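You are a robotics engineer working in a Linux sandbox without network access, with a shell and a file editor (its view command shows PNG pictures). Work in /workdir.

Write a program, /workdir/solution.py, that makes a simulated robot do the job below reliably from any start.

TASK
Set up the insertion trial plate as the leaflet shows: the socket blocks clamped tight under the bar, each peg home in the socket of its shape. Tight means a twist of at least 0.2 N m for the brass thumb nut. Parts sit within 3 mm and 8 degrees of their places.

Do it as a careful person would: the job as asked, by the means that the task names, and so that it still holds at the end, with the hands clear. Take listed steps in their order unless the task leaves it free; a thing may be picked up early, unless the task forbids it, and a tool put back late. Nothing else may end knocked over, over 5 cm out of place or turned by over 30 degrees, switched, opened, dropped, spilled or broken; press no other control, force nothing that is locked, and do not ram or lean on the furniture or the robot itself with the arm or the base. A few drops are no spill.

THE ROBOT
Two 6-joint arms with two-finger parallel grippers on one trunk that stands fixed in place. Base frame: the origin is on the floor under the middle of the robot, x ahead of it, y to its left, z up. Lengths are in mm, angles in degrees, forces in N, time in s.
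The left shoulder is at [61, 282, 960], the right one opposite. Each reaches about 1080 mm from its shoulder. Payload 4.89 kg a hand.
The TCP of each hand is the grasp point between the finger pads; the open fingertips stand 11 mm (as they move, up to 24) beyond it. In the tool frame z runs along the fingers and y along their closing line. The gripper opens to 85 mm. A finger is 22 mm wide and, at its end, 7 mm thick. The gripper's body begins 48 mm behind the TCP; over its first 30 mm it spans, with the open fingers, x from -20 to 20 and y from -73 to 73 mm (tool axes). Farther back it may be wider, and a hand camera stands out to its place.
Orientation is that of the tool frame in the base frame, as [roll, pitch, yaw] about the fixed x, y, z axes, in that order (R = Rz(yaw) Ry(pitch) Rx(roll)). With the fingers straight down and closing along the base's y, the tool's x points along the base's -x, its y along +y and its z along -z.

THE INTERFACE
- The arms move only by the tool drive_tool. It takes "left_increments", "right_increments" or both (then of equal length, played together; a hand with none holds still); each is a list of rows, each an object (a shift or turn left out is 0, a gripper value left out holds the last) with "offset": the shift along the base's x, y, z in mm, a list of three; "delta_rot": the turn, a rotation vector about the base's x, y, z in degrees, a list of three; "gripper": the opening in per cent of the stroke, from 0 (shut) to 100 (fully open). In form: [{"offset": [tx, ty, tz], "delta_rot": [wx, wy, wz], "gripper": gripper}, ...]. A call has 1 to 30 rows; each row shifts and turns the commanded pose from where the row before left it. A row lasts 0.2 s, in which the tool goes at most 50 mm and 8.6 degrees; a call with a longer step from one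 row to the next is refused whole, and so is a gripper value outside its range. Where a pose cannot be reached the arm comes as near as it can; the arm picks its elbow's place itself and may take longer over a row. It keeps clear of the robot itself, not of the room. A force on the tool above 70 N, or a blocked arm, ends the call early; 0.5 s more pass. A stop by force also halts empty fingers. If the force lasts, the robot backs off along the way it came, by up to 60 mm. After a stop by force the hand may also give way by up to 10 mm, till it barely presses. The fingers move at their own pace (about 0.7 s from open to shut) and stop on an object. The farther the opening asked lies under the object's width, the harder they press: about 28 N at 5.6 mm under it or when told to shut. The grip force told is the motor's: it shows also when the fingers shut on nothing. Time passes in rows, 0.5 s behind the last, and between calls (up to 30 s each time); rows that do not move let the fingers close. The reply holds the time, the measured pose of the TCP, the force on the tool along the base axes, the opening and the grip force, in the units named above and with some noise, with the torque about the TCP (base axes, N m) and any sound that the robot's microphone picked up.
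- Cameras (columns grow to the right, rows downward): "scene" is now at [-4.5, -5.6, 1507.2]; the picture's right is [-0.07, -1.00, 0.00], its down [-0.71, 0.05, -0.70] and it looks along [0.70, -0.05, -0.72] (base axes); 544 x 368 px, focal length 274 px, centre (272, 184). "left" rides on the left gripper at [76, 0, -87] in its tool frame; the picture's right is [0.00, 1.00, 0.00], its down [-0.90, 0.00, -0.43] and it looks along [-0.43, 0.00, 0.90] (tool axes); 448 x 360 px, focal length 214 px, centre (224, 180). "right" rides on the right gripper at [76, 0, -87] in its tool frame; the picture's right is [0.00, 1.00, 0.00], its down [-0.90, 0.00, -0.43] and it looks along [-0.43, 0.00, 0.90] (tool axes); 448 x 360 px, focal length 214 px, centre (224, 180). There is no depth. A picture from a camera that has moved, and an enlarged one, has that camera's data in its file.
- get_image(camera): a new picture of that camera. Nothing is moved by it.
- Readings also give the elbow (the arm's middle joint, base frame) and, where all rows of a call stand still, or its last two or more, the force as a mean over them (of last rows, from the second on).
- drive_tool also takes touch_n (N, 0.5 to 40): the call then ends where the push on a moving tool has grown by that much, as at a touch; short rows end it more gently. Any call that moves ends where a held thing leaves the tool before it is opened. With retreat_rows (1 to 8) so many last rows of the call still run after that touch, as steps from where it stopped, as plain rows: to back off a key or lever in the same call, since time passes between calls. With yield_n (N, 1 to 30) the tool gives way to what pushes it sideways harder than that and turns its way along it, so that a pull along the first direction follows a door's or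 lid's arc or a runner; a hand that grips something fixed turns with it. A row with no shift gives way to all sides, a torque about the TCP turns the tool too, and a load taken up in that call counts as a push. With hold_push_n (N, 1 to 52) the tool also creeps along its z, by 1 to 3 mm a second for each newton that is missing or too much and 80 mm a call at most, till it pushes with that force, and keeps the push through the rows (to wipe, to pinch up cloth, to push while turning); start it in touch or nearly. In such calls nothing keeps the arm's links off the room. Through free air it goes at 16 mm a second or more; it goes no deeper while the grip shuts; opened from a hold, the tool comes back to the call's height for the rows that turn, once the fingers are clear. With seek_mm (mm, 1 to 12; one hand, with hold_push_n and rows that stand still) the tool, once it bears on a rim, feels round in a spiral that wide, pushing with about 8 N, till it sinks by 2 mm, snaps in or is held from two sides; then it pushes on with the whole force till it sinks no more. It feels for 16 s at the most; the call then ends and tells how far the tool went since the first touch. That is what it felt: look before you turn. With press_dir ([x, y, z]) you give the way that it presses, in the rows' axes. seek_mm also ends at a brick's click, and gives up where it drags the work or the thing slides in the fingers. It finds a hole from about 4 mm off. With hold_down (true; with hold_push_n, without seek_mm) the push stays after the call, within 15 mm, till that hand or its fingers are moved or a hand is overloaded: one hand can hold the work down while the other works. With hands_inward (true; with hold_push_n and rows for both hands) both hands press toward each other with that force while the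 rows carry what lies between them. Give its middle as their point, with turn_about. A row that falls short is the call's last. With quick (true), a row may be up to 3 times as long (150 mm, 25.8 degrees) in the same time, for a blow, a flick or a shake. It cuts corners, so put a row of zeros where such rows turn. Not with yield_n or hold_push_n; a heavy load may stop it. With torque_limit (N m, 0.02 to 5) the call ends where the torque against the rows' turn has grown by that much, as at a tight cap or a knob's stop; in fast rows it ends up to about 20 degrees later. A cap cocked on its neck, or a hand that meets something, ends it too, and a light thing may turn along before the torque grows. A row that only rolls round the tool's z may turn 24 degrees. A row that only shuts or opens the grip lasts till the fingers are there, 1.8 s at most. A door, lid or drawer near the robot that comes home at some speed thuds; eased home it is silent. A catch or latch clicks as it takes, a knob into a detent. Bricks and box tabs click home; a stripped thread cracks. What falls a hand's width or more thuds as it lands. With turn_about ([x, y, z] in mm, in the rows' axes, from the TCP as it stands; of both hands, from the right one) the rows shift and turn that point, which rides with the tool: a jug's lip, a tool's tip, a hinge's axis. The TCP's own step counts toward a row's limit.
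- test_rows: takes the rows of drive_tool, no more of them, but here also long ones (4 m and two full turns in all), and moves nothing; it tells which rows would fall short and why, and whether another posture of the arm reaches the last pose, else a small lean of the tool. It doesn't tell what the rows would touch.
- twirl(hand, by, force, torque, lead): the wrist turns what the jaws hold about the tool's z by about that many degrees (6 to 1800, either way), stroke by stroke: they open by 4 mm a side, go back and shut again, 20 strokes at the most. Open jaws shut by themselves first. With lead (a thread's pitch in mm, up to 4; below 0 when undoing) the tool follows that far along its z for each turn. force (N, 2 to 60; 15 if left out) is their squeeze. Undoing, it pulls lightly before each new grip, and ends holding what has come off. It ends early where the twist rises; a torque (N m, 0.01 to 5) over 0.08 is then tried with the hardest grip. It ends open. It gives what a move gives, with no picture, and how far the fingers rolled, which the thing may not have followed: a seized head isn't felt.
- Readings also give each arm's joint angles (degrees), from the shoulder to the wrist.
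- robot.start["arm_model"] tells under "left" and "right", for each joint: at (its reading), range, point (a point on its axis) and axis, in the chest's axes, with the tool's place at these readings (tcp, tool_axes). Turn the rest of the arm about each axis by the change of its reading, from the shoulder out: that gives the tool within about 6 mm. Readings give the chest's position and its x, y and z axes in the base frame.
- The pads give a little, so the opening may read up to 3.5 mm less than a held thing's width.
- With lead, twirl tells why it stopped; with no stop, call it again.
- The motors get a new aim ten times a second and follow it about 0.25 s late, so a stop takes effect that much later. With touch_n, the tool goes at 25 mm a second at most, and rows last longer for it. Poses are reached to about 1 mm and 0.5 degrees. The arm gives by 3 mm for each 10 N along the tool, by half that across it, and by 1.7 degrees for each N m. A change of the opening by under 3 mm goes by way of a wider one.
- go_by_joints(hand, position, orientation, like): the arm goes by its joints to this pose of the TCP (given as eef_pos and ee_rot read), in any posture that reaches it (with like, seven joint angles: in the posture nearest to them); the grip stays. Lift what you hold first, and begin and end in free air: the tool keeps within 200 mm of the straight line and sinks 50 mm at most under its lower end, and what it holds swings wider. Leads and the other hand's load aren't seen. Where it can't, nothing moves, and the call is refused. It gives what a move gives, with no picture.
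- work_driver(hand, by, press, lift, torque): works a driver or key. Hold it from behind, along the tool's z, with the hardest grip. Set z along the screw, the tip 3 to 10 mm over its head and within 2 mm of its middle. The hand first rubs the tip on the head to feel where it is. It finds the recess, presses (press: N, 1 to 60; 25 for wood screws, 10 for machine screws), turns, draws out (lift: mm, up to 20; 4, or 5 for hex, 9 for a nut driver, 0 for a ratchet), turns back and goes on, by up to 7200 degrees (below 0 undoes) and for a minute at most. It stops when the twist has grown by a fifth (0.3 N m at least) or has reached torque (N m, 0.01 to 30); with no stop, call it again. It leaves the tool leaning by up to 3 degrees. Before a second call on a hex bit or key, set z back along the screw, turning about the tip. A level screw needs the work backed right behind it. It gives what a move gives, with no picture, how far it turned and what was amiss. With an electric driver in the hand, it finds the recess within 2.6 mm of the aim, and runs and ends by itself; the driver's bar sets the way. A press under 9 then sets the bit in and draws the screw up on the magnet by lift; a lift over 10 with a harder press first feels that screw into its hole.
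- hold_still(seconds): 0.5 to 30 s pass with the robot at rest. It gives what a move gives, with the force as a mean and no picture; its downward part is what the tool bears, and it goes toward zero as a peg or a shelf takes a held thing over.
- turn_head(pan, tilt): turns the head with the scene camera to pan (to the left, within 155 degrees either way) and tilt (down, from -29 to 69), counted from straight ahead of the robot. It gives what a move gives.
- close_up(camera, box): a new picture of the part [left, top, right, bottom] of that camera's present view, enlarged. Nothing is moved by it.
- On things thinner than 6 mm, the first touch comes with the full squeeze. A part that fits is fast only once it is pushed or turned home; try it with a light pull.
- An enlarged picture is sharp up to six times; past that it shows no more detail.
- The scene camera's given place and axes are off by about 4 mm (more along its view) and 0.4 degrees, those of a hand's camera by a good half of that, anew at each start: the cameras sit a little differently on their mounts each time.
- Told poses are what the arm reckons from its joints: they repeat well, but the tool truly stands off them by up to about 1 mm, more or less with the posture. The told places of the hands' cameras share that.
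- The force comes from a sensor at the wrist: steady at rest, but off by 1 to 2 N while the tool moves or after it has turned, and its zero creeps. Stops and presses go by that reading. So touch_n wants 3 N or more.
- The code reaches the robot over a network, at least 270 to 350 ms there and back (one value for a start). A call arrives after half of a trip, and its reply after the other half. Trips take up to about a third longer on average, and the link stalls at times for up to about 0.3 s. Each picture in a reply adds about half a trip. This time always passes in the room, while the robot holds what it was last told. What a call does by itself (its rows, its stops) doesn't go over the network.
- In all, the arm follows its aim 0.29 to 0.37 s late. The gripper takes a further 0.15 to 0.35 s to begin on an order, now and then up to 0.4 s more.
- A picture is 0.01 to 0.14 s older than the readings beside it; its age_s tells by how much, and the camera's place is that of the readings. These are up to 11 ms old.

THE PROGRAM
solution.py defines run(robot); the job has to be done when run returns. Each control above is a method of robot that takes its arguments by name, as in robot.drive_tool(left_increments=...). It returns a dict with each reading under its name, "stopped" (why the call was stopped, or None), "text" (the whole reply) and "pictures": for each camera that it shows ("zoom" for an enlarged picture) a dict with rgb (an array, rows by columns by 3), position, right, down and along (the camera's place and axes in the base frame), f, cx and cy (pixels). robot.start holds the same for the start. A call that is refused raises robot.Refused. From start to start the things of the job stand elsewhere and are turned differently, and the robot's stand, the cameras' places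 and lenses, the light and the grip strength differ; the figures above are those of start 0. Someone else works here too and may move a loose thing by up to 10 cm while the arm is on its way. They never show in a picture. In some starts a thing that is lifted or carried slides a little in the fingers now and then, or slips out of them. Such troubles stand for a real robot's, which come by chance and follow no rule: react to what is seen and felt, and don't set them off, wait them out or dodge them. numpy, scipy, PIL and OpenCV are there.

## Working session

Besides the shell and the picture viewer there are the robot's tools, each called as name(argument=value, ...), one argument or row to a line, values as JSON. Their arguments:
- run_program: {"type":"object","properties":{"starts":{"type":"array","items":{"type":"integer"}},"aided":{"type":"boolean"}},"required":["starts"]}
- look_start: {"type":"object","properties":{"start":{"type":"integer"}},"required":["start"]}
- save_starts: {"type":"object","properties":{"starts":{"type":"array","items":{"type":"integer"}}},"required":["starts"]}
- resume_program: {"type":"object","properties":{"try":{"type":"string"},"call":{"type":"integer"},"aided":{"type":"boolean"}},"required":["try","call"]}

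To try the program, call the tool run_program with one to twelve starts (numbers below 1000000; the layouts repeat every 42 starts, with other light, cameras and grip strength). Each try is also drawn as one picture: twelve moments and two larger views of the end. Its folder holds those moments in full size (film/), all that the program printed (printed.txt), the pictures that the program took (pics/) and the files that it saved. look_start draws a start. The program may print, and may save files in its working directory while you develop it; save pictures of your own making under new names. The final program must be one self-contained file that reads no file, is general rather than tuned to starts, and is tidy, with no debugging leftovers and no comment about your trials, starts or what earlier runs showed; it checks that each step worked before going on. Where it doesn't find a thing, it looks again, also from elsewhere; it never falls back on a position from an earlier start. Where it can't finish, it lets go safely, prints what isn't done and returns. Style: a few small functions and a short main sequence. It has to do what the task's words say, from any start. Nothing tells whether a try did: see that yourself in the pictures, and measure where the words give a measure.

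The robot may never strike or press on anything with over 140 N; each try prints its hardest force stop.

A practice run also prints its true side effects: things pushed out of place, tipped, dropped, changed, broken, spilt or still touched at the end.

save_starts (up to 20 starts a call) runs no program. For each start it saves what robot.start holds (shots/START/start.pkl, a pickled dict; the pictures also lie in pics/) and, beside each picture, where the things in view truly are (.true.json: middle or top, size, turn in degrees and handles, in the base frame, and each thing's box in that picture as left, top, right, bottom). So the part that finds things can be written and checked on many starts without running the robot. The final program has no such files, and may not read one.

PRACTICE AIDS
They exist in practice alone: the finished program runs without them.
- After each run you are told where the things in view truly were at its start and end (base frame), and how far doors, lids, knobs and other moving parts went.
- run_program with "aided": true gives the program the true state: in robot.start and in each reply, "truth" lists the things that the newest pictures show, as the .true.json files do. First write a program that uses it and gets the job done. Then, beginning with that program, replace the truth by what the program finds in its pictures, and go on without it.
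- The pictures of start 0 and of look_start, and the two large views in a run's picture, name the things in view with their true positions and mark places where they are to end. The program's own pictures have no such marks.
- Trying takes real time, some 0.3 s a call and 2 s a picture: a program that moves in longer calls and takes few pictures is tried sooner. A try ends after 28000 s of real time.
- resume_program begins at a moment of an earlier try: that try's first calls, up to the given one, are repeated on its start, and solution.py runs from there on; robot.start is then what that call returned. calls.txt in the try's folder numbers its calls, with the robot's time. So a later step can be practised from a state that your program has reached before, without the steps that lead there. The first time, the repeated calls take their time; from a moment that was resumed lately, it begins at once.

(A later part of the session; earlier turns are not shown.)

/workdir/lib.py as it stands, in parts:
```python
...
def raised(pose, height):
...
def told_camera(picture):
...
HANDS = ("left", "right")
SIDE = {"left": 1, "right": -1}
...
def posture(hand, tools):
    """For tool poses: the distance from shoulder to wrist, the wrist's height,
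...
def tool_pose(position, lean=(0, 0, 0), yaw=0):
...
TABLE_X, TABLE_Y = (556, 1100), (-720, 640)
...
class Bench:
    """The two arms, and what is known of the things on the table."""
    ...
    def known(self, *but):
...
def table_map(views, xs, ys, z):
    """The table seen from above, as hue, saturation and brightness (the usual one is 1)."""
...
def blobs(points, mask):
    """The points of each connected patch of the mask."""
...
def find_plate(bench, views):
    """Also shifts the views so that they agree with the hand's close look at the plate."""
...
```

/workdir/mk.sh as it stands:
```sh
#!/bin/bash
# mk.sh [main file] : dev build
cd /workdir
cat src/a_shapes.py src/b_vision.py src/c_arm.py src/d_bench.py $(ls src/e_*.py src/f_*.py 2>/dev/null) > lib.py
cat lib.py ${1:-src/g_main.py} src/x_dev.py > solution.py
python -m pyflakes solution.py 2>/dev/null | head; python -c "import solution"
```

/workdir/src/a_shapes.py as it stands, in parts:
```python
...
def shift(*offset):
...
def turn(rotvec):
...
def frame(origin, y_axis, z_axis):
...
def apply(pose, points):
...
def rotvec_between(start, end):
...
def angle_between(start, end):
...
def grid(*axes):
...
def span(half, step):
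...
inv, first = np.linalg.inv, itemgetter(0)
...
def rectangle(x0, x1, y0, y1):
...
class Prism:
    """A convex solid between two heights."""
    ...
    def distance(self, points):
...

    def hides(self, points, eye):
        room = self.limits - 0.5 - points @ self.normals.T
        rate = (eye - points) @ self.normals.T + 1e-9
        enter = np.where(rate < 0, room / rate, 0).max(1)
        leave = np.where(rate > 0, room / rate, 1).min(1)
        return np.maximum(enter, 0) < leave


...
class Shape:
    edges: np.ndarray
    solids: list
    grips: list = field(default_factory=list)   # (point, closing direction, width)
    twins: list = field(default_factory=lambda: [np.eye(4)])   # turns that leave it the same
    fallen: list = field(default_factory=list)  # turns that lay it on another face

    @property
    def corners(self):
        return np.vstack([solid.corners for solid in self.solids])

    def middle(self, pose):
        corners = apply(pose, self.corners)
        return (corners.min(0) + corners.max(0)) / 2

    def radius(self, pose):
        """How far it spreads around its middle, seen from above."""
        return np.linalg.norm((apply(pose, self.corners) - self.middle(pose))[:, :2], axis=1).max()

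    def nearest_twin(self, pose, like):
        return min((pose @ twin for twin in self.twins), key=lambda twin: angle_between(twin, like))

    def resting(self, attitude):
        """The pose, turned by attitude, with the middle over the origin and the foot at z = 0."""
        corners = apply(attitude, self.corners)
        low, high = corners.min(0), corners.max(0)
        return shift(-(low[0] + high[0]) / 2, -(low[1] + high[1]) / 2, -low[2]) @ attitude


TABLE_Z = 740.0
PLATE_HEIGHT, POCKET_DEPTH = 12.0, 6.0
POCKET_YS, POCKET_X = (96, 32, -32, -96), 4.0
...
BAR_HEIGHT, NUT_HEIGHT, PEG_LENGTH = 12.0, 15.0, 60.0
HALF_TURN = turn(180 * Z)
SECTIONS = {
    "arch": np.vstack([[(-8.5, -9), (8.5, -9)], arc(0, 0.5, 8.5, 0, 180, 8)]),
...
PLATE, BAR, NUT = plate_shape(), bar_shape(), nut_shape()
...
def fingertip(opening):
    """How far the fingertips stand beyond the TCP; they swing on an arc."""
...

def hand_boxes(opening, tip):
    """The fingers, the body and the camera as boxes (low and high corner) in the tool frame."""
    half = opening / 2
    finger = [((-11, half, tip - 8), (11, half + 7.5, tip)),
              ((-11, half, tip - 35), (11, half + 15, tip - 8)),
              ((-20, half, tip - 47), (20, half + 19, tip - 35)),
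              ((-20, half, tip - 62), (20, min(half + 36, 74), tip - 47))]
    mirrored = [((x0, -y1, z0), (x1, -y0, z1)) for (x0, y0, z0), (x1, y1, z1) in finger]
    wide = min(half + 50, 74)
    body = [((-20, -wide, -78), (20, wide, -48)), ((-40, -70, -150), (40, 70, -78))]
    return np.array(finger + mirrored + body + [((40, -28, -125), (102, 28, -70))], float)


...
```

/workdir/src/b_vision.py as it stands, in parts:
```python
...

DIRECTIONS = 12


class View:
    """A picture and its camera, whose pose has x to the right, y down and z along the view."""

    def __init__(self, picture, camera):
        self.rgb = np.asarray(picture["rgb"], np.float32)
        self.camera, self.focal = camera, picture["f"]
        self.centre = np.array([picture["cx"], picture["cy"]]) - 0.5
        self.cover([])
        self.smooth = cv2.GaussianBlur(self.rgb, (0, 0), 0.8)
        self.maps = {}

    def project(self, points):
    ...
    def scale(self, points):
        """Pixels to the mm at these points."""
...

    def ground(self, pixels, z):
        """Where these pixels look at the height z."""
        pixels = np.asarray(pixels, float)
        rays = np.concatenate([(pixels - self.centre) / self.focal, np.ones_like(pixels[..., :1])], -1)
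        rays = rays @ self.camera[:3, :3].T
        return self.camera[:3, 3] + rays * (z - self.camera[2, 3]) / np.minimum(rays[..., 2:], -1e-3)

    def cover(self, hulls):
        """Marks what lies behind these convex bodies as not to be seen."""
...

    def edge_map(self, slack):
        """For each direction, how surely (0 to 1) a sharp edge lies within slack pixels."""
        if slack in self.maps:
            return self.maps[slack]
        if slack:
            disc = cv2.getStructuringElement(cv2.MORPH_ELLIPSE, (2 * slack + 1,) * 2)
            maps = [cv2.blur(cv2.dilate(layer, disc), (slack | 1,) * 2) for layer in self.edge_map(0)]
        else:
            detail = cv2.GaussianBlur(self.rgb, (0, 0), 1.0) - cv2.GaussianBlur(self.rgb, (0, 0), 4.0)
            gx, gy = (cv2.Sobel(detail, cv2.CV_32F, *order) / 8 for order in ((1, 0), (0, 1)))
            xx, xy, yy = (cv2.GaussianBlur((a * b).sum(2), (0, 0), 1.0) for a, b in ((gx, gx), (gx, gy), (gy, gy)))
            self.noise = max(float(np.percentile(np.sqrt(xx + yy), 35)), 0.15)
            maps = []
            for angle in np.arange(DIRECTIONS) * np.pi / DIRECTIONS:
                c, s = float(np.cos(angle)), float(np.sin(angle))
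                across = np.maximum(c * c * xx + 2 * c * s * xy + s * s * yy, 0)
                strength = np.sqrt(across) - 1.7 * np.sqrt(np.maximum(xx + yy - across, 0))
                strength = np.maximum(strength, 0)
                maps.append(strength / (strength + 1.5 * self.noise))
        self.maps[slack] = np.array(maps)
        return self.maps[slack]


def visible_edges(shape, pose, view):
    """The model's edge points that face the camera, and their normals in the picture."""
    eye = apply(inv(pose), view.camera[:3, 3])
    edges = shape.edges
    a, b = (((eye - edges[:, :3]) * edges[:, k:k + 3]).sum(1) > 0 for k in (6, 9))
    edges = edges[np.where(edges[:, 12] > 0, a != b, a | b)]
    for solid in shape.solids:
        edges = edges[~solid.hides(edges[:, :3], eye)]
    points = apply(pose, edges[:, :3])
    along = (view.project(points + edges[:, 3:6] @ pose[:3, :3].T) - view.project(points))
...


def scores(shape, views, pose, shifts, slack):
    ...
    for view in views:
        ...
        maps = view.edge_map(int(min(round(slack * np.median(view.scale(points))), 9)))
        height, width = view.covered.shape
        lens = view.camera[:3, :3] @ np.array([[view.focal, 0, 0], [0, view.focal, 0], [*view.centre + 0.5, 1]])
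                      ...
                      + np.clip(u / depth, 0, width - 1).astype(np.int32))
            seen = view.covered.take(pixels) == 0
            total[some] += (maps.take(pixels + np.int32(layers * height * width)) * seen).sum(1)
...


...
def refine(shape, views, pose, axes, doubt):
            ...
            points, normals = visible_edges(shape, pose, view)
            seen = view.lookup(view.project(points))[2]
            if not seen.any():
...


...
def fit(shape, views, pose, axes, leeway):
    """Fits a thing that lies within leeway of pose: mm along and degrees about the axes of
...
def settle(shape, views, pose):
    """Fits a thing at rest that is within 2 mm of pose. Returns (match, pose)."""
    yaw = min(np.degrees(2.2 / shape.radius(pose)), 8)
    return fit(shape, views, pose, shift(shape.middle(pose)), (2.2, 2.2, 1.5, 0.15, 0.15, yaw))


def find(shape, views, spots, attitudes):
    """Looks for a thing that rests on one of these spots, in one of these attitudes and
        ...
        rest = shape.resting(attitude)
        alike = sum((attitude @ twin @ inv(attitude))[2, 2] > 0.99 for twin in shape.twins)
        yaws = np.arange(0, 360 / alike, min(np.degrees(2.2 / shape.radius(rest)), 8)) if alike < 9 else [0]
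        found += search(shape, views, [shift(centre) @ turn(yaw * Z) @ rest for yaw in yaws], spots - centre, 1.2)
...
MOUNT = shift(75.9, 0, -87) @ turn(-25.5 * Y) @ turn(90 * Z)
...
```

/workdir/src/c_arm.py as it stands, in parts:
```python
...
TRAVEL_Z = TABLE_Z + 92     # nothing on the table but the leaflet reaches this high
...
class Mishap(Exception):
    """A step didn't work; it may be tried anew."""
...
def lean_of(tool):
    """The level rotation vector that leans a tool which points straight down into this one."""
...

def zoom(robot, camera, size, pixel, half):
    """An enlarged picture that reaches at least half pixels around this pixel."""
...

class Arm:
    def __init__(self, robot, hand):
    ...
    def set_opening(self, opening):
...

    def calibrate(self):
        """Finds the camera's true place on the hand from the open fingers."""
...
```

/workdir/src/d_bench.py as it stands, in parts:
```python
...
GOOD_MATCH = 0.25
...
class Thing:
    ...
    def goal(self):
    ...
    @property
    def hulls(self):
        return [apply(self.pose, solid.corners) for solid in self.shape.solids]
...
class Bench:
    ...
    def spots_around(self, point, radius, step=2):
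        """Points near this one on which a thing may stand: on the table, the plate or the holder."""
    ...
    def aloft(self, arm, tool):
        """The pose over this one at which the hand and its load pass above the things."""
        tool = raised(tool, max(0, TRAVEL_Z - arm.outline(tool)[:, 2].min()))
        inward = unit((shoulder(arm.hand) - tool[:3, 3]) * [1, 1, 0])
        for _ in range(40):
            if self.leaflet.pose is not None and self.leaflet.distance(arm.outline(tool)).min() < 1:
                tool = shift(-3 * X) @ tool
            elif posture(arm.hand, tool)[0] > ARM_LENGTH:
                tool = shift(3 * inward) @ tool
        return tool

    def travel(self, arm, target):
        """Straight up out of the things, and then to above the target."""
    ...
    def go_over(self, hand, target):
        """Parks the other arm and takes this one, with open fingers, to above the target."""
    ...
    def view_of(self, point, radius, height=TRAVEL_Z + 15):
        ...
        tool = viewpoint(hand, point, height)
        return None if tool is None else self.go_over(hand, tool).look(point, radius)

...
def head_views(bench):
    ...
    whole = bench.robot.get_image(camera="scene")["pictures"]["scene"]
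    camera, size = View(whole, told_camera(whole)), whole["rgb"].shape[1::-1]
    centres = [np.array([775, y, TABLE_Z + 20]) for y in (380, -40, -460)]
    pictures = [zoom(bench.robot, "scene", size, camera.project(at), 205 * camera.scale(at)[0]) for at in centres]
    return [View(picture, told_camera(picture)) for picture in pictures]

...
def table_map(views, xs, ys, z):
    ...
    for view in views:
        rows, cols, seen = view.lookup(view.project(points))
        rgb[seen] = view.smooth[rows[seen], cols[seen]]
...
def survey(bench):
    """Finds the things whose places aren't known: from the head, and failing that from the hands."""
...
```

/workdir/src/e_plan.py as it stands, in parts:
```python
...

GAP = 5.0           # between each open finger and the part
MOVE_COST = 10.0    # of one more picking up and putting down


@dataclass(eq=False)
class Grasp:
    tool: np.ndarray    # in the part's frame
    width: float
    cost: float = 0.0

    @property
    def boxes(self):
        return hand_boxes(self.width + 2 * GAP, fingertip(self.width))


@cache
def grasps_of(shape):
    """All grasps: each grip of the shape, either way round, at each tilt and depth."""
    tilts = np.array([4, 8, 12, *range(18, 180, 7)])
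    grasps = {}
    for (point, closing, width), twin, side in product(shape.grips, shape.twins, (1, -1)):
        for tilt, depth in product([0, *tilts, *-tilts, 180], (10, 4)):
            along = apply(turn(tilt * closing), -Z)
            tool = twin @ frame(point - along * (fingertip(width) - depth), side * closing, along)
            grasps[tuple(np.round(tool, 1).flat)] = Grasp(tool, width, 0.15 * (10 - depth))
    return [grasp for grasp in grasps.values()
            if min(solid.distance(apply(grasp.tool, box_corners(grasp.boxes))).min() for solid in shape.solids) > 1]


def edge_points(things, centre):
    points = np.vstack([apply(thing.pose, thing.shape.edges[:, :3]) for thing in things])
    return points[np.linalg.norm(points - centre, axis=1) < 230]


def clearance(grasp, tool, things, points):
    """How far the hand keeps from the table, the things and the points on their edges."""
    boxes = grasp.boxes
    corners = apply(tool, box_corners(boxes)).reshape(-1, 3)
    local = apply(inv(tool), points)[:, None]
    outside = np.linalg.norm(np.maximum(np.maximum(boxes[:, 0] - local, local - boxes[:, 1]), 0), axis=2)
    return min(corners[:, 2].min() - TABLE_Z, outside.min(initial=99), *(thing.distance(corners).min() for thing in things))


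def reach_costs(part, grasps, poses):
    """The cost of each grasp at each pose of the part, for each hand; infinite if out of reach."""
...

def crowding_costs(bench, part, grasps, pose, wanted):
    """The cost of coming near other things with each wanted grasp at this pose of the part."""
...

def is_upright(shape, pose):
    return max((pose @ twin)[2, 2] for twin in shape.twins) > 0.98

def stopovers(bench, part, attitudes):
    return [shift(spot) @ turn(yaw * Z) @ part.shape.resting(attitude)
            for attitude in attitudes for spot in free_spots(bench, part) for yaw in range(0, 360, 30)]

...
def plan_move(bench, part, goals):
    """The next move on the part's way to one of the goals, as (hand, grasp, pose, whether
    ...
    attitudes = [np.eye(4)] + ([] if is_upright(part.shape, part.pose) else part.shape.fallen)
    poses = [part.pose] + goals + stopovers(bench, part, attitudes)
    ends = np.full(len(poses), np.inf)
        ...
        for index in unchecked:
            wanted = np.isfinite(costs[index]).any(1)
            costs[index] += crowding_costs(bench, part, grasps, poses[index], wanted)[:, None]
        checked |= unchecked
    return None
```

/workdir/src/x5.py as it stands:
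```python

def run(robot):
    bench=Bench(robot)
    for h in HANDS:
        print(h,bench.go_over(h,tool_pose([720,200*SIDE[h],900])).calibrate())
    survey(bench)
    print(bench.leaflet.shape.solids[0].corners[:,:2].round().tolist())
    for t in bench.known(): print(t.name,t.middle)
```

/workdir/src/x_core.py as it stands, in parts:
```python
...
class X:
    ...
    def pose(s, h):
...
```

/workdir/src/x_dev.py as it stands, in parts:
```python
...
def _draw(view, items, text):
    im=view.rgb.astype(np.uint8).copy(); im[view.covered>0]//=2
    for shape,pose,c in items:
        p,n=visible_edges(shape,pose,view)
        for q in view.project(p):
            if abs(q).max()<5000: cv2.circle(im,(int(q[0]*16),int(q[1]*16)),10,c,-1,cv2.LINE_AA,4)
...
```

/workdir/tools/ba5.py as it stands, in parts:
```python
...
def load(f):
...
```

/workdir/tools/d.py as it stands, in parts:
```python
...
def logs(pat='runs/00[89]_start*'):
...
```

```bash
kill -- -$(cat /tmp/bash_jobs.1000/882373fc250c/pid); cd /workdir/tools; OMP_NUM_THREADS=1 timeout -s INT 100 python -u -m cProfile -s tottime t_plan.py 0 2>&1 | head -24 | cut -c1-170
```

```text
0 [  5. -12.] red:r0 gre:l4 yel:r12 pur:l25 bar:r0 lef:l0 rig:r0 arc:r0 ova:r0 key:r0 dia:r0  31s
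         4795163 function calls (4761923 primitive calls) in 39.054 seconds

   Ordered by: internal time

   ncalls  tottime  percall  cumtime  percall filename:lineno(function)
     6146    9.972    0.002   25.823    0.004 lib.py:989(clearance)
   260439    7.920    0.000    7.920    0.000 {method 'reduce' of 'numpy.ufunc' objects}
       40    2.826    0.071    5.114    0.128 lib.py:391(scores)
    86869    1.637    0.000    1.663    0.000 lib.py:40(apply)
   111554    1.504    0.000    3.156    0.000 lib.py:137(distance)
    15138    1.210    0.000    1.699    0.000 lib.py:304(box_corners)
    62199    1.116    0.000    2.292    0.000 _linalg.py:557(inv)
    43843    0.908    0.000    0.908    0.000 {built-in method numpy.array}
     8165    0.891    0.000    6.079    0.001 _linalg.py:2623(norm)
     5844    0.690    0.000    0.690    0.000 {method 'take' of 'numpy.ndarray' objects}
       15    0.576    0.038    0.576    0.038 {built-in method _pickle.load}
    55957    0.453    0.000    7.348    0.000 lib.py:720(distance)
     8680    0.434    0.000    1.193    0.000 numeric.py:1556(cross)
    15209    0.399    0.000    0.448    0.000 shape_base.py:380(stack)
       44    0.373    0.008    1.038    0.024 lib.py:551(posture)
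       22    0.339    0.015    0.341    0.015 lib.py:44(raised)
    55970    0.315    0.000    0.926    0.000 fromnumeric.py:69(_wrapreduction)
      752    0.280    0.000    0.280    0.000 {method 'read' of '_io.BufferedReader' objects}
```

```bash
cd /workdir && python - <<'EOF'
s=open('src/a_shapes.py').read()
s=s.replace('''    def hides(self, points, eye):
        room = self.limits - 0.5 - points @ self.normals.T
        rate = (eye - points) @ self.normals.T + 1e-9
        enter = np.where(rate < 0, room / rate, 0).max(1)
        leave = np.where(rate > 0, room / rate, 1).min(1)
        return np.maximum(enter, 0) < leave
''','''    def crossing(self, starts, ends, skin=0.0):
        """The shares of the way from each start to its end at which that line enters and leaves it."""
        room = self.limits - skin - starts @ self.normals.T
        rate = (ends - starts) @ self.normals.T + 1e-9
        return np.where(rate < 0, room / rate, 0).max(-1).clip(0), np.where(rate > 0, room / rate, 1).min(-1)
''')
s+='''

@cache
def hand_points(width):
    """Points all through the hand, with its fingers ready to grip this width."""
    points = []
    for low, high in hand_boxes(width + 2 * GAP, fingertip(width)):
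        step = 5 if high[2] > -20 else 11
        points.append(grid(*(np.linspace(a, b, int((b - a) / step) + 2) for a, b in zip(low, high))))
    return np.vstack(points)
'''
s=s.replace("HALF_TURN = turn(180 * Z)\n","GAP = 5.0   # between each open finger and the part\nHALF_TURN = turn(180 * Z)\n")
open('src/a_shapes.py','w').write(s)
s=open('src/b_vision.py').read()
s=s.replace("edges = edges[~solid.hides(edges[:, :3], eye)]","enter, leave = solid.crossing(edges[:, :3], eye, skin=0.5)\n        edges = edges[enter >= leave]")
open('src/b_vision.py','w').write(s)
s=open('src/e_plan.py').read()
a=s.index("GAP = 5.0");b=s.index("def reach_costs")
s=s[:a]+'''MOVE_COST = 10.0    # of one more picking up and putting down
MARGINS = {1: np.inf, 2: 3.0, 3: 1.0, 5: 0.6, 9: 0.4}   # the cost of coming nearer than so many mm


@dataclass(eq=False)
class Grasp:
    tool: np.ndarray    # in the part's frame
    width: float
    cost: float = 0.0


@cache
def grasps_of(shape):
    """All grasps: each grip of the shape, either way round, at each tilt and depth."""
    tilts = np.array([4, 8, 12, *range(18, 180, 7)])
    grasps = {}
    for (point, closing, width), twin, side in product(shape.grips, shape.twins, (1, -1)):
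        for tilt, depth in product([0, *tilts, *-tilts, 180], (10, 4)):
            along = apply(turn(tilt * closing), -Z)
            tool = twin @ frame(point - along * (fingertip(width) - depth), side * closing, along)
            grasps[tuple(np.round(tool, 1).flat)] = Grasp(tool, width, 0.15 * (10 - depth))
    return [grasp for grasp in grasps.values()
            if all(solid.distance(apply(grasp.tool, hand_points(grasp.width))).min() > 1.5 for solid in shape.solids)]


class Relief:
    """The height of the things on the table, in cells of 1 mm."""
    CORNER, SIZE = np.array([400, -900]), np.array([900, 1800])

    def __init__(self, things):
        self.heights = np.full(self.SIZE, TABLE_Z, np.float32)
        for thing in things:
            for solid, hull in zip(thing.shape.solids, thing.hulls):
                (x0, y0), (x1, y1) = self.cells(hull).min(0), self.cells(hull).max(0) + 1
                feet = grid(np.arange(x0, x1), np.arange(y0, y1), [TABLE_Z]) + [*self.CORNER, 0]
                enter, leave = solid.crossing(*(apply(inv(thing.pose), feet + z * Z) for z in (0, 500)))
                patch = self.heights[x0:x1, y0:y1]
                patch[:] = np.maximum(patch, (TABLE_Z + 500 * leave * (enter < leave)).reshape(patch.shape))
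        self.padded = {margin: cv2.dilate(self.heights, disc(margin)) + margin for margin in MARGINS}

    def cells(self, points):
        return np.clip(points[..., :2] - self.CORNER + 0.5, 0, self.SIZE - 1).astype(int)

    def cost(self, points):
        """The cost of a body, given by points, coming near the things."""
        cells = tuple(self.cells(points).T)
        return sum(cost for margin, cost in MARGINS.items() if (points[:, 2] < self.padded[margin][cells]).any())

    def free_spots(self, radius):
        """Places on the table where a part can be put down for a while, the best first."""
        room = cv2.distanceTransform(np.uint8(self.heights <= TABLE_Z), cv2.DIST_L2, 5) - radius
        spots = grid(np.arange(640, 801, 20), span(440, 20), [TABLE_Z])
        room = room[tuple(self.cells(spots).T)]
        worth = np.where(room > 10, np.minimum(room, 60) - abs(spots - [700, 0, TABLE_Z]).sum(1) / 10, -np.inf)
        chosen = []
        while len(chosen) < 5 and np.isfinite(worth.max()):
            chosen.append(spots[worth.argmax()])
            worth[np.linalg.norm(spots - chosen[-1], axis=1) < 90] = -np.inf
        return chosen


'''+s[b:]
a=s.index("def crowding_costs");b=s.index("def is_upright")
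s=s[:a]+s[b:]
s=s.replace('''def stopovers(bench, part, attitudes):
    return [shift(spot) @ turn(yaw * Z) @ part.shape.resting(attitude)
            for attitude in attitudes for spot in free_spots(bench, part) for yaw in range(0, 360, 30)]''','''def stopovers(relief, shape, attitudes):
    rests = [shape.resting(attitude) for attitude in attitudes]
    return [shift(spot) @ turn(yaw * Z) @ rest
            for rest in rests for spot in relief.free_spots(shape.radius(rest)) for yaw in range(0, 360, 30)]''')
s=s.replace("    poses = [part.pose] + goals + stopovers(bench, part, attitudes)","    relief = Relief(bench.known(part))\n    poses = [part.pose] + goals + stopovers(relief, part.shape, attitudes)")
s=s.replace('''            wanted = np.isfinite(costs[index]).any(1)
            costs[index] += crowding_costs(bench, part, grasps, poses[index], wanted)[:, None]
''','''            for k in np.flatnonzero(np.isfinite(costs[index]).any(1)):
                costs[index, k] += relief.cost(apply(poses[index] @ grasps[k].tool, hand_points(grasps[k].width)))
''')
open('src/e_plan.py','w').write(s)
s=open('src/b_vision.py').read()
s=s.replace('''            disc = cv2.getStructuringElement(cv2.MORPH_ELLIPSE, (2 * slack + 1,) * 2)
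            maps = [cv2.blur(cv2.dilate(layer, disc), (slack | 1,) * 2)''','''            maps = [cv2.blur(cv2.dilate(layer, disc(slack)), (slack | 1,) * 2)''')
s=s.replace('''class View:''','''def disc(radius):
    return cv2.getStructuringElement(cv2.MORPH_ELLIPSE, (2 * radius + 1,) * 2)


class View:''')
open('src/b_vision.py','w').write(s)
EOF
./mk.sh src/x5.py; cd tools; OMP_NUM_THREADS=1 timeout 500 python -u t_plan.py 2>&1 | tail -20
```

```text
0 [  5. -12.] red:r0 gre:l4 yel:r12 pur:l25 bar:r0 lef:l0 rig:r0 arc:r0 ova:r0 key:r0 dia:r0  16s
43 [-73. -89.] red:l0 gre:l0 yel:l25 pur:r0 bar:NONElef:l0 rig:r0 arc:r4 ova:r0 l25 key:NONEdia:r0  10s
44 [11.  8.] red:l0 gre:l0 yel:l0 pur:l0 bar:l0 lef:l0 rig:r0 arc:l0 ova:r18 key:l0 dia:r0  7s
45 [10.  6.] red:l0 gre:l0 yel:l0 pur:l8 bar:r12 lef:l0 rig:r0 arc:l0 ova:r4 key:r0 dia:r0  8s
46 [ 8. -1.] red:r0 gre:r12 yel:l0 r0 pur:r0 bar:r0 lef:r8 rig:NONEarc:r4 key:r0 dia:r0  7s
47 [17. -7.] red:l0 gre:l8 yel:r0 pur:r18 bar:l39 lef:l0 rig:r0 arc:r0 ova:r0 key:r0 dia:r0  7s
48 [8. 6.] red:l0 gre:l0 yel:l0 pur:l0 bar:l0 lef:r0 l0 rig:r0 arc:r18 ova:r12 key:r0 dia:r0  26s
49 [20. -6.] red:l0 gre:l4 yel:l8 pur:r0 bar:r0 lef:l0 rig:r0 arc:r8 ova:r0 key:r4 dia:r0  8s
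50 [19.  3.] red:l0 gre:l0 yel:r12 pur:l8 bar:r12 lef:r0 l0 rig:r0 arc:l0 ova:r4 key:r0 dia:r0  21s
51 [ 6. 33.] red:l0 gre:l4 yel:l12 r4 pur:l18 bar:r25 lef:r0 l0 rig:r0 arc:l0 ova:NONEkey:r8 dia:r18  21s
52 [ 6. -4.] red:l0 gre:l0 yel:l0 pur:l0 bar:l0 lef:l0 rig:r4 r0 arc:l4 ova:l18 key:r8 dia:l0  24s
53 [16. -0.] red:l0 gre:l0 yel:l0 pur:l4 bar:l0 lef:l0 rig:NONEarc:l12 ova:r12 key:r0 dia:r0  7s
54 [ 4. -3.] red:l0 gre:l4 yel:r12 pur:r0 bar:r0 lef:l0 rig:r4 r0 arc:r0 ova:r0 key:r0 dia:r0  25s
```

```bash
cd /workdir && python - <<'EOF'
s=open('src/e_plan.py').read()
s=s.replace('''        for tilt, depth in product([0, *tilts, *-tilts, 180], (10, 4)):''','''        for tilt, depth in product([0, *tilts, *-tilts, 180], DEPTHS):''').replace("Grasp(tool, width, 0.15 * (10 - depth))","Grasp(tool, width, DEPTHS[depth])")
s=s.replace("MARGINS = ","DEPTHS = {10: 0.0, 4: 0.9, 0: 2.5}      # the cost of fingertips that reach so far past a grip's point\nMARGINS = ")
s=s.replace('''    def cost(self, points):
        """The cost of a body, given by points, coming near the things."""
        cells = tuple(self.cells(points).T)
        return sum(cost for margin, cost in MARGINS.items() if (points[:, 2] < self.padded[margin][cells]).any())
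''','''    def cost(self, tool, width):
        """The cost of the hand coming as near to the things as it does at this pose."""
        key = (width, *np.round(tool, 2).flat)
        if key not in self.costs:
            points = apply(tool, hand_points(width))
            cells = self.cells(points) @ [self.SIZE[1], 1]
            self.costs[key] = sum(cost for margin, cost in MARGINS.items()
                                  if (points[:, 2] < self.padded[margin].take(cells)).any())
        return self.costs[key]
''')
s=s.replace("+ margin for margin in MARGINS}\n","+ margin for margin in MARGINS}\n        self.costs = {}\n")
s=s.replace("relief.cost(apply(poses[index] @ grasps[k].tool, hand_points(grasps[k].width)))","relief.cost(poses[index] @ grasps[k].tool, grasps[k].width)")
open('src/e_plan.py','w').write(s)
EOF
./mk.sh src/x5.py; cd tools; cat > t_dbg.py <<'EOF'
from d import *
import lib; lib.GOOD_MATCH=0
for h in HANDS:
  for tilt in (0,12,25,39):
    for s in(1,-1):
        T=tool_pose([945,-68,790],[tilt*-SIDE[h],0,0],90*s+11); print(h,tilt,s,np.array(posture(h,raised(T,40))))
L=dict(logs('runs/009_start43'))['43']
V=[View(e['pic'],told_camera(e['pic'])) for e in L if e['tag']=='survey']
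points, hsv = table_map(V, np.arange(880, 1300, 3), np.arange(*TABLE_Y, 3), TABLE_Z)
white = (hsv[..., 1] < 0.3) & (hsv[..., 2] > 0.82 * np.percentile(hsv[..., 2], 96))
im=np.vstack([np.uint8(np.clip(hsv[...,2]*130,0,255)),np.uint8(white*255)]);cv2.imwrite('../pics/a.png',cv2.resize(im,None,fx=2,fy=2))
EOF
python t_dbg.py
```

```text
left 0 1 [ 908.77 1072.    -21.31  122.31]
left 0 -1 [ 908.77 1072.    -21.31  -57.69]
left 12 1 [ 884.21 1059.96  -18.57  119.96]
left 12 -1 [ 884.21 1059.96  -18.57  -60.04]
left 25 1 [ 860.42 1036.86  -15.63  118.16]
left 25 -1 [ 860.42 1036.86  -15.63  -61.84]
left 39 1 [ 839.67 1000.55  -12.7   117.17]
left 39 -1 [ 839.67 1000.55  -12.7   -62.83]
right 0 1 [ 850.51 1072.     13.66   87.34]
right 0 -1 [ 850.51 1072.     13.66  -92.66]
right 12 1 [ 831.95 1062.79   10.65   90.12]
right 12 -1 [ 831.95 1062.79   10.65  -89.88]
right 25 1 [ 814.34 1043.3     7.44   92.8 ]
right 25 -1 [ 814.34 1043.3     7.44  -87.2 ]
right 39 1 [ 799.33 1012.03    4.29   95.49]
right 39 -1 [ 799.33 1012.03    4.29  -84.51]
```

View /workdir/pics/a.png

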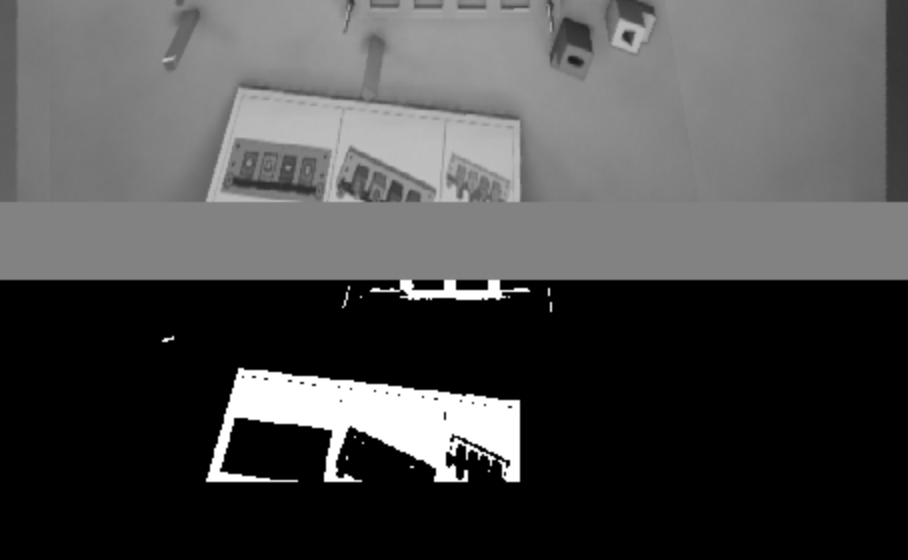

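```bash
cd /workdir/tools; cat > t_dbg.py <<'EOF'
from d import *
import lib; lib.GOOD_MATCH=0
L=dict(logs('runs/009_start43'))['43']
V=[View(e['pic'],told_camera(e['pic'])) for e in L if e['tag']=='survey']
class R: pass
r=R(); r.start=pickle.load(open('/workdir/shots/0/start.pkl','rb'))
b=Bench(r); b.view_of=lambda *a:V[1]; find_plate(b,V); print(b.plate.pose[:3,3])
points, hsv = table_map(V, np.arange(880, 1300, 3), np.arange(*TABLE_Y, 3), TABLE_Z)
white = (hsv[..., 1] < 0.3) & (hsv[..., 2] > 0.82 * np.percentile(hsv[..., 2], 96))
behind = b.plate.distance(points + [-20, 0, 1]) > 0
print([(len(p),p.min(0),p.max(0)) for p in blobs(points,white&behind)])
EOF
python t_dbg.py
```

```text
[841.03 -45.63 754.17]
[(389, array([ 880., -123.,  740.]), array([910.,  42., 740.])), (4745, array([1015., -411.,  740.]), array([1183.,   57.,  740.])), (15, array([1171.,  -27.,  740.]), array([1183.,  -21.,  740.]))]
```

```bash
cd /workdir && python - <<'EOF'
s=open('src/b_vision.py').read()
s=s.replace('''        self.cover([])
''','''        self.size = np.array(self.rgb.shape[1::-1])
        self.clear = np.zeros(self.rgb.shape[:2], np.float32)   # how deep each pixel sees
        self.clear[3:-3, 3:-3] = FAR
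''')
s=s.replace("DIRECTIONS = 12\n","DIRECTIONS, FAR = 12, 3000.0\n")
a=s.index("    def ground(");b=s.index("    def edge_map(")
s=s[:a]+'''    def cover(self, solids, pose):
        """Marks what lies behind these solids as not to be seen."""
        to_solid = inv(pose) @ self.camera
        for solid in solids:
            corners = self.project(apply(pose, solid.corners))
            (x0, y0), (x1, y1) = np.clip([corners.min(0) - 4, corners.max(0) + 5], 0, self.size).astype(int)
            rays = grid(*(np.arange(a, b) - c for a, b, c in zip((x0, y0), (x1, y1), self.centre)), [self.focal])
            enter, leave = solid.crossing(to_solid[:3, 3], apply(to_solid, rays * FAR / self.focal), skin=-0.5)
            patch = self.clear[y0:y1, x0:x1].T
            patch[:] = np.minimum(patch, np.where(enter < leave, enter * FAR + 2, FAR).reshape(patch.shape))

    def lookup(self, points):
        """The rows and columns at which these points appear, and whether they are in plain view."""
        cols, rows = np.clip(self.project(points) + 0.5, 0, self.size - 1).astype(int).T
        return rows, cols, self.focal / self.scale(points)[:, 0] < self.clear[rows, cols]

'''+s[b:]
s=s.replace("height, width = view.covered.shape","width, height = view.size.tolist()").replace("seen = view.covered.take(pixels) == 0","seen = abs(depth) < view.clear.take(pixels)")
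s=s.replace("seen = view.lookup(view.project(points))[2]","seen = view.lookup(points)[2]")
s=s.replace("    yaw = min(np.degrees(2.2 / shape.radius(pose)), 8)\n","    yaw = min(np.degrees(2.2 / shape.radius(pose)), 8) if shape.symmetry(pose) < 9 else 0.1\n")
s=s.replace('''        alike = sum((attitude @ twin @ inv(attitude))[2, 2] > 0.99 for twin in shape.twins)
''','''        alike = shape.symmetry(attitude)
''')
open('src/b_vision.py','w').write(s)
s=open('src/a_shapes.py').read()
s=s.replace('''    def nearest_twin(''','''    def symmetry(self, pose):
        """How often it looks the same in a full turn about the vertical."""
        return sum((pose @ twin @ inv(pose))[2, 2] > 0.99 for twin in self.twins)

    def nearest_twin(''')
a=s.index("def hand_boxes");
s=s[:a]+'''def hand_solids(opening, tip):
    """The fingers, the body and the camera, in the tool frame."""
    half, wide = opening / 2, min(opening / 2 + 50, 74)
    finger = [(11, 7.5, 8, 0), (11, 15, 35, 8), (20, 19, 47, 35), (20, min(36, 74 - half), 62, 47)]
    solids = [Prism(rectangle(-x, x, half, half + y) * side, tip - z0, tip - z1)
              for x, y, z0, z1 in finger for side in (1, -1)]
    return solids + [Prism(rectangle(-20, 20, -wide, wide), -78, -48), Prism(rectangle(-40, 40, -70, 70), -150, -78),
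                     Prism(rectangle(40, 102, -28, 28), -125, -70)]


@cache
def hand_points(width):
    """Points all through the hand, with its fingers ready to grip this width."""
    points = []
    for solid in hand_solids(width + 2 * GAP, fingertip(width)):
        low, high = solid.corners.min(0), solid.corners.max(0)
        step = 5 if high[2] > -20 else 11
        points.append(grid(*(np.linspace(a, b, int((b - a) / step) + 2) for a, b in zip(low, high))))
    return np.vstack(points)
'''
open('src/a_shapes.py','w').write(s)
s=open('src/c_arm.py').read()
a=s.index("    def hulls(");b=s.index("    def calibrate(")
s=s[:a]+'''    @property
    def solids(self):
        return hand_solids(self.opening, fingertip(self.opening))

    def outline(self):
        """The corners of the hand and of what it holds, in the tool frame."""
        corners = [solid.corners for solid in self.solids]
        return np.vstack(corners + ([apply(self.load_pose, self.load.shape.corners)] if self.load else []))

    def picture(self, point, radius):
        picture = zoom(self.robot, self.hand, View(self.lens, self.tool @ self.mount), point, radius)
        self.tool = told_camera(picture) @ inv(MOUNT)
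        return picture

    def look(self, point, radius, things):
        """A view of what lies within radius of the point, but not behind the hand or these things."""
        picture = self.picture(point, radius)
        view = View(picture, self.tool @ self.mount)
        view.cover(self.solids[:-2], self.tool)
        for thing in things:
            view.cover(thing.shape.solids, thing.pose)
        return view

'''+s[b:]
a=s.index("def zoom(");b=s.index("class Arm")
s=s[:a]+'''def zoom(robot, camera, whole, point, radius):
    """An enlarged part of the whole view of this camera that shows at least radius around the point."""
    extent = whole.size * np.clip(radius * whole.scale(point) / whole.size[1], 1 / 12, 1 / 2)
    centre = np.clip(whole.project(point), extent, whole.size - extent)
    box = np.round([*(centre - extent), *(centre + extent)]).astype(int).tolist()
    return robot.close_up(camera=camera, box=box)["pictures"]["zoom"]


'''+s[b:]
open('src/c_arm.py','w').write(s)
s=open('src/d_bench.py').read()
s=s.replace('''    @property
    def hulls(self):
        return [apply(self.pose, solid.corners) for solid in self.shape.solids]

''','')
s=s.replace('''        tool = raised(tool, max(0, TRAVEL_Z - arm.outline(tool)[:, 2].min()))''','''        outline = arm.outline()
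        tool = raised(tool, max(0, TRAVEL_Z - apply(tool, outline)[:, 2].min()))''').replace("self.leaflet.distance(arm.outline(tool))","self.leaflet.distance(apply(tool, outline))")
s=s.replace('''                tool = shift(3 * inward) @ tool
''','''                tool = shift(3 * inward) @ tool
            else:
                break
''')
s=s.replace("self.go_over(hand, tool).look(point, radius)","self.go_over(hand, tool).look(point, radius, self.known(self.plate))")
s=s.replace('''    camera, size = View(whole, told_camera(whole)), whole["rgb"].shape[1::-1]
    centres = [np.array([775, y, TABLE_Z + 20]) for y in (380, -40, -460)]
    pictures = [zoom(bench.robot, "scene", size, camera.project(at), 205 * camera.scale(at)[0]) for at in centres]
''','''    centres = [np.array([775, y, TABLE_Z + 20]) for y in (380, -40, -460)]
    pictures = [zoom(bench.robot, "scene", View(whole, told_camera(whole)), at, 205) for at in centres]
''')
s=s.replace("view.lookup(view.project(points))","view.lookup(points)").replace("points + [-20, 0, 1]","points + [-20, 0, 6]")
open('src/d_bench.py','w').write(s)
s=open('src/e_plan.py').read()
s=s.replace('''            for solid, hull in zip(thing.shape.solids, thing.hulls):
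                (x0, y0), (x1, y1) = self.cells(hull).min(0), self.cells(hull).max(0) + 1
''','''            for solid in thing.shape.solids:
                cells = self.cells(apply(thing.pose, solid.corners))
                (x0, y0), (x1, y1) = cells.min(0), cells.max(0) + 1
''')
open('src/e_plan.py','w').write(s)
s=open('src/x_dev.py').read()
s=s.replace("im[view.covered>0]//=2","im[view.clear<140]//=2").replace("        for q in view.project(p):","        for q in view.project(p[view.lookup(p)[2]]):")
open('src/x_dev.py','w').write(s)
EOF
cat > src/f_work.py <<'EOF'

# ------------------------------------------------------------------ handling parts


def is_near(part, pose, other, distance, angle):
    other = part.shape.nearest_twin(other, pose)
    return (np.linalg.norm(part.shape.middle(pose) - part.shape.middle(other)) < distance
            and angle_between(pose, other) < angle)


def look_at(bench, arm, part, pose, margin):
    radius = np.linalg.norm(np.ptp(part.shape.corners, axis=0)) / 2
    return arm.look(part.shape.middle(pose), min(radius + margin, 150), bench.known(part))


def look_again(bench, arm, part, radius):
    """Renews the pose of a part that should lie under the hand."""
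    view = look_at(bench, arm, part, part.pose, radius + 12)
    attitude = shift(-part.pose[:3, 3]) @ part.pose
    score, pose = find(part.shape, [view], bench.spots_around(part.middle, radius), [attitude])
    if score < GOOD_MATCH:
        part.pose = None
        raise Mishap(f"the {part.name} isn't where it was")
    part.pose = part.shape.nearest_twin(pose, part.pose)


def lower(arm, tool, step=5.0):
    """Goes down to this pose, which should be free."""
    stopped = arm.move([tool], step, touch_n=7)
    if stopped and arm.tool[2, 3] > tool[2, 3] + 2:
        raise Mishap(f"the {arm.hand} hand met something: {stopped}")


def pick(bench, part, goals):
    """Takes up the part. Returns the arm, the part's next pose, and whether that is a goal."""
    planned = None
    while planned is None or not is_near(part, planned, part.pose, 2.5, 4):
        planned, move = part.pose, plan_move(bench, part, goals)
        if move is None:
            raise Mishap(f"no grasp takes the {part.name} where it has to go")
        hand, grasp, target, arrives = move
        arm = bench.go_over(hand, part.pose @ grasp.tool)
        look_again(bench, arm, part, 10)
    arm.set_opening(grasp.width + 2 * GAP)
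    lower(arm, raised(part.pose @ grasp.tool, 32))
    score, pose = settle(part.shape, [look_at(bench, arm, part, part.pose, 10)], part.pose)
    if score < 0.6 * GOOD_MATCH:
        raise Mishap(f"the {part.name} has moved")
    part.pose = pose
    lower(arm, pose @ grasp.tool)
    arm.set_opening(0)
    if not -4.5 < arm.opening - grasp.width < 2.5:
        raise Mishap(f"the fingers missed the {part.name}")
    arm.load, arm.load_pose, part.pose = part, inv(grasp.tool), None
    return arm, target, arrives


def check_hold(bench, arm):
    """Renews the pose of the held part in the fingers, where it may have slid. Returns the view."""
    part, expected = arm.load, arm.tool @ arm.load_pose
    view = look_at(bench, arm, part, expected, 25)
    pads = arm.tool @ shift(0, 0, 12)
    same = fit(part.shape, [view], arm.tool @ arm.load_pose, pads, (1.2, 0.6, 1.2, 0.4, 1.2, 0.4))
    slid = fit(part.shape, [view], arm.tool @ arm.load_pose, pads, (9, 0.6, 9, 0.4, 14, 0.4))
    score, pose = slid if slid[0] > same[0] + 0.04 else same
    arm.load_pose = inv(arm.tool) @ pose
    view.cover(part.shape.solids, pose)
    return view


def put(bench, arm, target, fitting):
    """Takes the held part to the target and lets go; if fitting, that is in its seat."""
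    part = arm.load
    bench.travel(arm, target @ inv(arm.load_pose))
    check_hold(bench, arm)
    lower(arm, raised(target, fitting * part.depth + 7) @ inv(arm.load_pose))
    view = check_hold(bench, arm)
    if fitting:
        seat = part.seat
        view.clear = np.maximum(view.clear, 0)
        score, pose = fit(seat.shape, [view], seat.pose, shift(target[:3, 3]), (1.5, 1.5, 1, 0.1, 0.1, 0.6))
        target = pose @ inv(seat.pose) @ target
    tool = target @ inv(arm.load_pose)
    arm.move([raised(tool, fitting * part.depth + 3), raised(tool, -3)], 2.5, touch_n=8)
    print("  inserted", part.name, (arm.tool - tool)[:3, 3], arm.force)
    if part.shape is NUT and fitting:
        raise SystemExit
    arm.set_opening(arm.opening + 2 * GAP)
    arm.load, part.pose = None, target
    bench.go_over(arm.hand, arm.tool)
    look_again(bench, arm, part, 6)
    print("  rests", part.name, (part.pose - target)[:3, 3], rotvec_between(target, part.pose))


def install(bench, part):
    while True:
        arm, target, arrives = pick(bench, part, [part.goal @ twin for twin in part.shape.twins])
        print(part.name, arm.hand, "lean", lean_of(arm.tool), "to", target[:3, 3], arrives)
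        put(bench, arm, target, arrives)
        if arrives:
            return
EOF
python - <<'EOF'
s=open('/workdir/src/f_work.py').read()
s=s.replace("bench.known(part))\n\n\ndef look_again","bench.known(part, part.seat))\n\n\ndef look_again").replace("        view.clear = np.maximum(view.clear, 0)\n","")
open('/workdir/src/f_work.py','w').write(s)
EOF
cat > src/g_main.py <<'EOF'

def run(robot):
    bench = Bench(robot)
    for hand in HANDS:
        bench.go_over(hand, tool_pose([720, 200 * SIDE[hand], 900])).calibrate()
    survey(bench)
    for t in bench.known(): print(t.name,t.middle)
    for part in bench.blocks + [bench.bar] + bench.pegs + bench.nuts:
        install(bench, part)
EOF
./mk.sh
```

```text
(no output)
```

run_program(
  starts=[0],
)

```text
start 0: the program crashed; ended at 8 s after 4 calls; force stops 0; side effects: none; picture: runs/010_start0/film.png
truly, at the start (base frame, mm): red socket block middle [674.0, 239.0, 757.0], turned -26.0 degrees; arch peg middle [662.0, -461.0, 770.0], turned 11.0 degrees; green socket block middle [878.0, 154.0, 757.0], turned 123.0 degrees; yellow socket block middle [927.0, -23.0, 757.0], turned -87.0 degrees; keystone peg middle [805.0, -365.0, 770.0], turned 82.0 degrees; purple socket block middle [940.0, 255.0, 757.0], turned -153.0 degrees; diamond peg middle [804.0, -299.0, 770.0], turned 139.0 degrees; clamp bar middle [700.0, -123.0, 760.0], turned 81.0 degrees; brass thumb nut middle [593.0, -186.0, 747.0], turned -102.0 degrees; brass thumb nut middle [654.0, -332.0, 747.0], turned 22.0 degrees
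truly, at the end (base frame, mm): red socket block middle [674.0, 239.0, 757.0], turned -26.0 degrees; arch peg middle [662.0, -461.0, 770.0], turned 11.0 degrees; green socket block middle [878.0, 154.0, 757.0], turned 123.0 degrees; oval peg middle [885.0, -524.0, 774.0], turned -38.0 degrees; yellow socket block middle [927.0, -23.0, 757.0], turned -87.0 degrees; keystone peg middle [805.0, -365.0, 770.0], turned 82.0 degrees; purple socket block middle [940.0, 255.0, 757.0], turned -153.0 degrees; diamond peg middle [804.0, -299.0, 770.0], turned 139.0 degrees; clamp bar middle [700.0, -123.0, 760.0], turned 81.0 degrees; brass thumb nut middle [593.0, -186.0, 747.0], turned -102.0 degrees; brass thumb nut middle [654.0, -332.0, 747.0], turned 22.0 degrees; leaflet middle [1093.0, -28.0, 873.0], turned -94.0 degrees
cpu 1 s
Traceback (most recent call last):
  File "solution.py", line 1247, in run
    try: _run(_Spy(robot))
         ~~~~^^^^^^^^^^^^^
  File "solution.py", line 1195, in run
    bench.go_over(hand, tool_pose([720, 200 * SIDE[hand], 900])).calibrate()
    ~~~~~~~~~~~~~~~~~~~~~~~~~~~~~~~~~~~~~~~~~~~~~~~~~~~~~~~~~~~~~~~~~~~~~~^^
  File "solution.py", line 684, in calibrate
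    score, mount = fit_mount(pictures)
                   ~~~~~~~~~^^^^^^^^^^
  File "solution.py", line 537, in fit_mount
    pose = refine(PADS, views, pose, np.eye(4), (2, 2, 2, 0.25, 0.25, 0.25))
  File "solution.py", line 457, in refine
    seen = view.lookup(points)[2]
           ~~~~~~~~~~~^^^^^^^^
  File "solution.py", line 359, in lookup
    return rows, cols, self.focal / self.scale(points)[:, 0] < self.clear[rows, cols]
                                    ~~~~~~~~~~~~~~~~~~^^^^^^
IndexError: too many indices for array: array is 1-dimensional, but 2 were indexed
```

```bash
cd /workdir && sed -i 's/self.focal \/ self.scale(points)\[:, 0\]/self.focal \/ self.scale(points)/' src/b_vision.py && ./mk.sh && cd tools && sed -i 's/b.view_of=lambda \*a:V\[1\]/b.view_of=lambda *a:V[1]/' t_plan.py && OMP_NUM_THREADS=1 timeout 300 python -u t_plan.py 43 46 53 2>&1 | tail -20
```

```text
43 [22.  1.] red:l0 gre:l4 yel:l8 pur:r0 bar:r0 lef:l0 rig:r0 arc:r4 ova:r0 key:r4 dia:r0  18s
46 [ 8. -1.] red:r0 gre:r12 yel:l0 r0 pur:r0 bar:r0 lef:r8 rig:r32 r0 arc:r4 key:r0 dia:r0  12s
53 [16. -0.] red:l0 gre:l0 yel:l0 pur:l4 bar:l0 lef:l0 rig:r12 r0 arc:l12 ova:r12 key:r0 dia:r0  12s
```

run_program(
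  starts=[0],
)

```text
start 0: the program crashed; ended at 362 s after 141 calls; force stops 0; side effects: none; picture: runs/011_start0/film.png
truly, at the start (base frame, mm): red socket block middle [674.0, 239.0, 757.0], turned -26.0 degrees; arch peg middle [662.0, -461.0, 770.0], turned 11.0 degrees; green socket block middle [878.0, 154.0, 757.0], turned 123.0 degrees; yellow socket block middle [927.0, -23.0, 757.0], turned -87.0 degrees; keystone peg middle [805.0, -365.0, 770.0], turned 82.0 degrees; purple socket block middle [940.0, 255.0, 757.0], turned -153.0 degrees; diamond peg middle [804.0, -299.0, 770.0], turned 139.0 degrees; clamp bar middle [700.0, -123.0, 760.0], turned 81.0 degrees; brass thumb nut middle [593.0, -186.0, 747.0], turned -102.0 degrees; brass thumb nut middle [654.0, -332.0, 747.0], turned 22.0 degrees
truly, at the end (base frame, mm): red socket block middle [841.0, -4.0, 763.0], turned -90.0 degrees; arch peg middle [662.0, -461.0, 770.0], turned 11.0 degrees; green socket block middle [841.0, -68.0, 763.0], turned -90.0 degrees; oval peg middle [885.0, -524.0, 774.0], turned -38.0 degrees; yellow socket block middle [841.0, -132.0, 763.0], turned -90.0 degrees; keystone peg middle [805.0, -365.0, 770.0], turned 82.0 degrees; purple socket block middle [841.0, -196.0, 763.0], turned -90.0 degrees; diamond peg middle [804.0, -299.0, 770.0], turned 139.0 degrees; clamp bar middle [700.0, -123.0, 760.0], turned 81.0 degrees; brass thumb nut middle [593.0, -186.0, 747.0], turned -102.0 degrees; brass thumb nut middle [654.0, -332.0, 747.0], turned 22.0 degrees; peg holder middle [883.0, -449.0, 749.0], turned -88.0 degrees; leaflet middle [1093.0, -28.0, 873.0], turned -94.0 degrees
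 ] to [ 829.4  -196.66  746.59] True
   [59] fit purple 0.33 [ 830.54 -196.58  830.01] [ -0.21  -0.14 -90.34] d [ 0.78 -0.07 -0.73] [-0.03  0.02 -0.06]
   [60] fit purple 0.33 [ 830.6  -196.58  829.98] [ -0.21  -0.14 -90.33] d [ 0.84 -0.07 -0.76] [-0.03  0.02 -0.06]
  #135 t351 drive_tool {'touch_n': 7} [ 823.3 -196.7  794.2] F [ 0.5  0.1 -1.4] o 39.9 STOP: None
   [61] fit purple 0.31 [ 829.34 -196.48  759.29] [ -0.14  -0.31 -90.36] d [-0.    0.04  0.08] [-0.06 -0.15 -0.  ]
   [62] fit purple 0.32 [ 829.41 -196.49  759.27] [ -0.12  -0.33 -90.35] d [0.07 0.03 0.05] [-0.05 -0.17 -0.  ]
   [63] fit plate 0.40 [837.17 -99.64 751.31] [ 0.   -0.03 -0.04] d [ 0.52  1.04 -1.25] [ 0.03 -0.    0.11]
  #137 t354 drive_tool {'touch_n': 8} [ 824.2 -196.   779.7] F [-0.3 -0.1  3.6] o 39.9 STOP: None
  inserted purple block [ 0.15 -0.33  0.29] [-0.3 -0.1  3.6]
   [64] find purple 0.42 [ 829.62 -195.65  745.69] [ -0.03   0.04 -90.06] 
  rests purple block [-0.48 -0.01  0.39] [ 0.    0.08 -0.02]
cpu 36 s
Traceback (most recent call last):
  File "solution.py", line 1247, in run
    try: _run(_Spy(robot))
         ~~~~^^^^^^^^^^^^^
  File "solution.py", line 1199, in run
    install(bench, part)
    ~~~~~~~^^^^^^^^^^^^^
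  File "solution.py", line 1186, in install
    arm, target, arrives = pick(bench, part, [part.goal @ twin for twin in part.shape.twins])
                           ~~~~^^^^^^^^^^^^^^^^^^^^^^^^^^^^^^^^^^^^^^^^^^^^^^^^^^^^^^^^^^^^^^
  File "solution.py", line 1128, in pick
    planned, move = part.pose, plan_move(bench, part, goals)
                               ~~~~~~~~~^^^^^^^^^^^^^^^^^^^^
  File "solution.py", line 1071, in plan_move
    attitudes = [np.eye(4)] + ([] if is_upright(part.shape, part.pose) else part.shape.fallen)
                                     ~~~~~~~~~~^^^^^^^^^^^^^^^^^^^^^^^
  File "solution.py", line 1042, in is_upright
    return max((pose @ twin)[2, 2] for twin in shape.twins) > 0.98
           ~~~^^^^^^^^^^^^^^^^^^^^^^^^^^^^^^^^^^^^^^^^^^^^^
  File "solution.py", line 1042, in <genexpr>
    return max((pose @ twin)[2, 2] for twin in shape.twins) > 0.98
                ~~~~~^~~~~~
ValueError: matmul: Input operand 0 does not have enough dimensions (has 0, gufunc core with signature (n?,k),(k,m?)->(n?,m?) requires 1)
```

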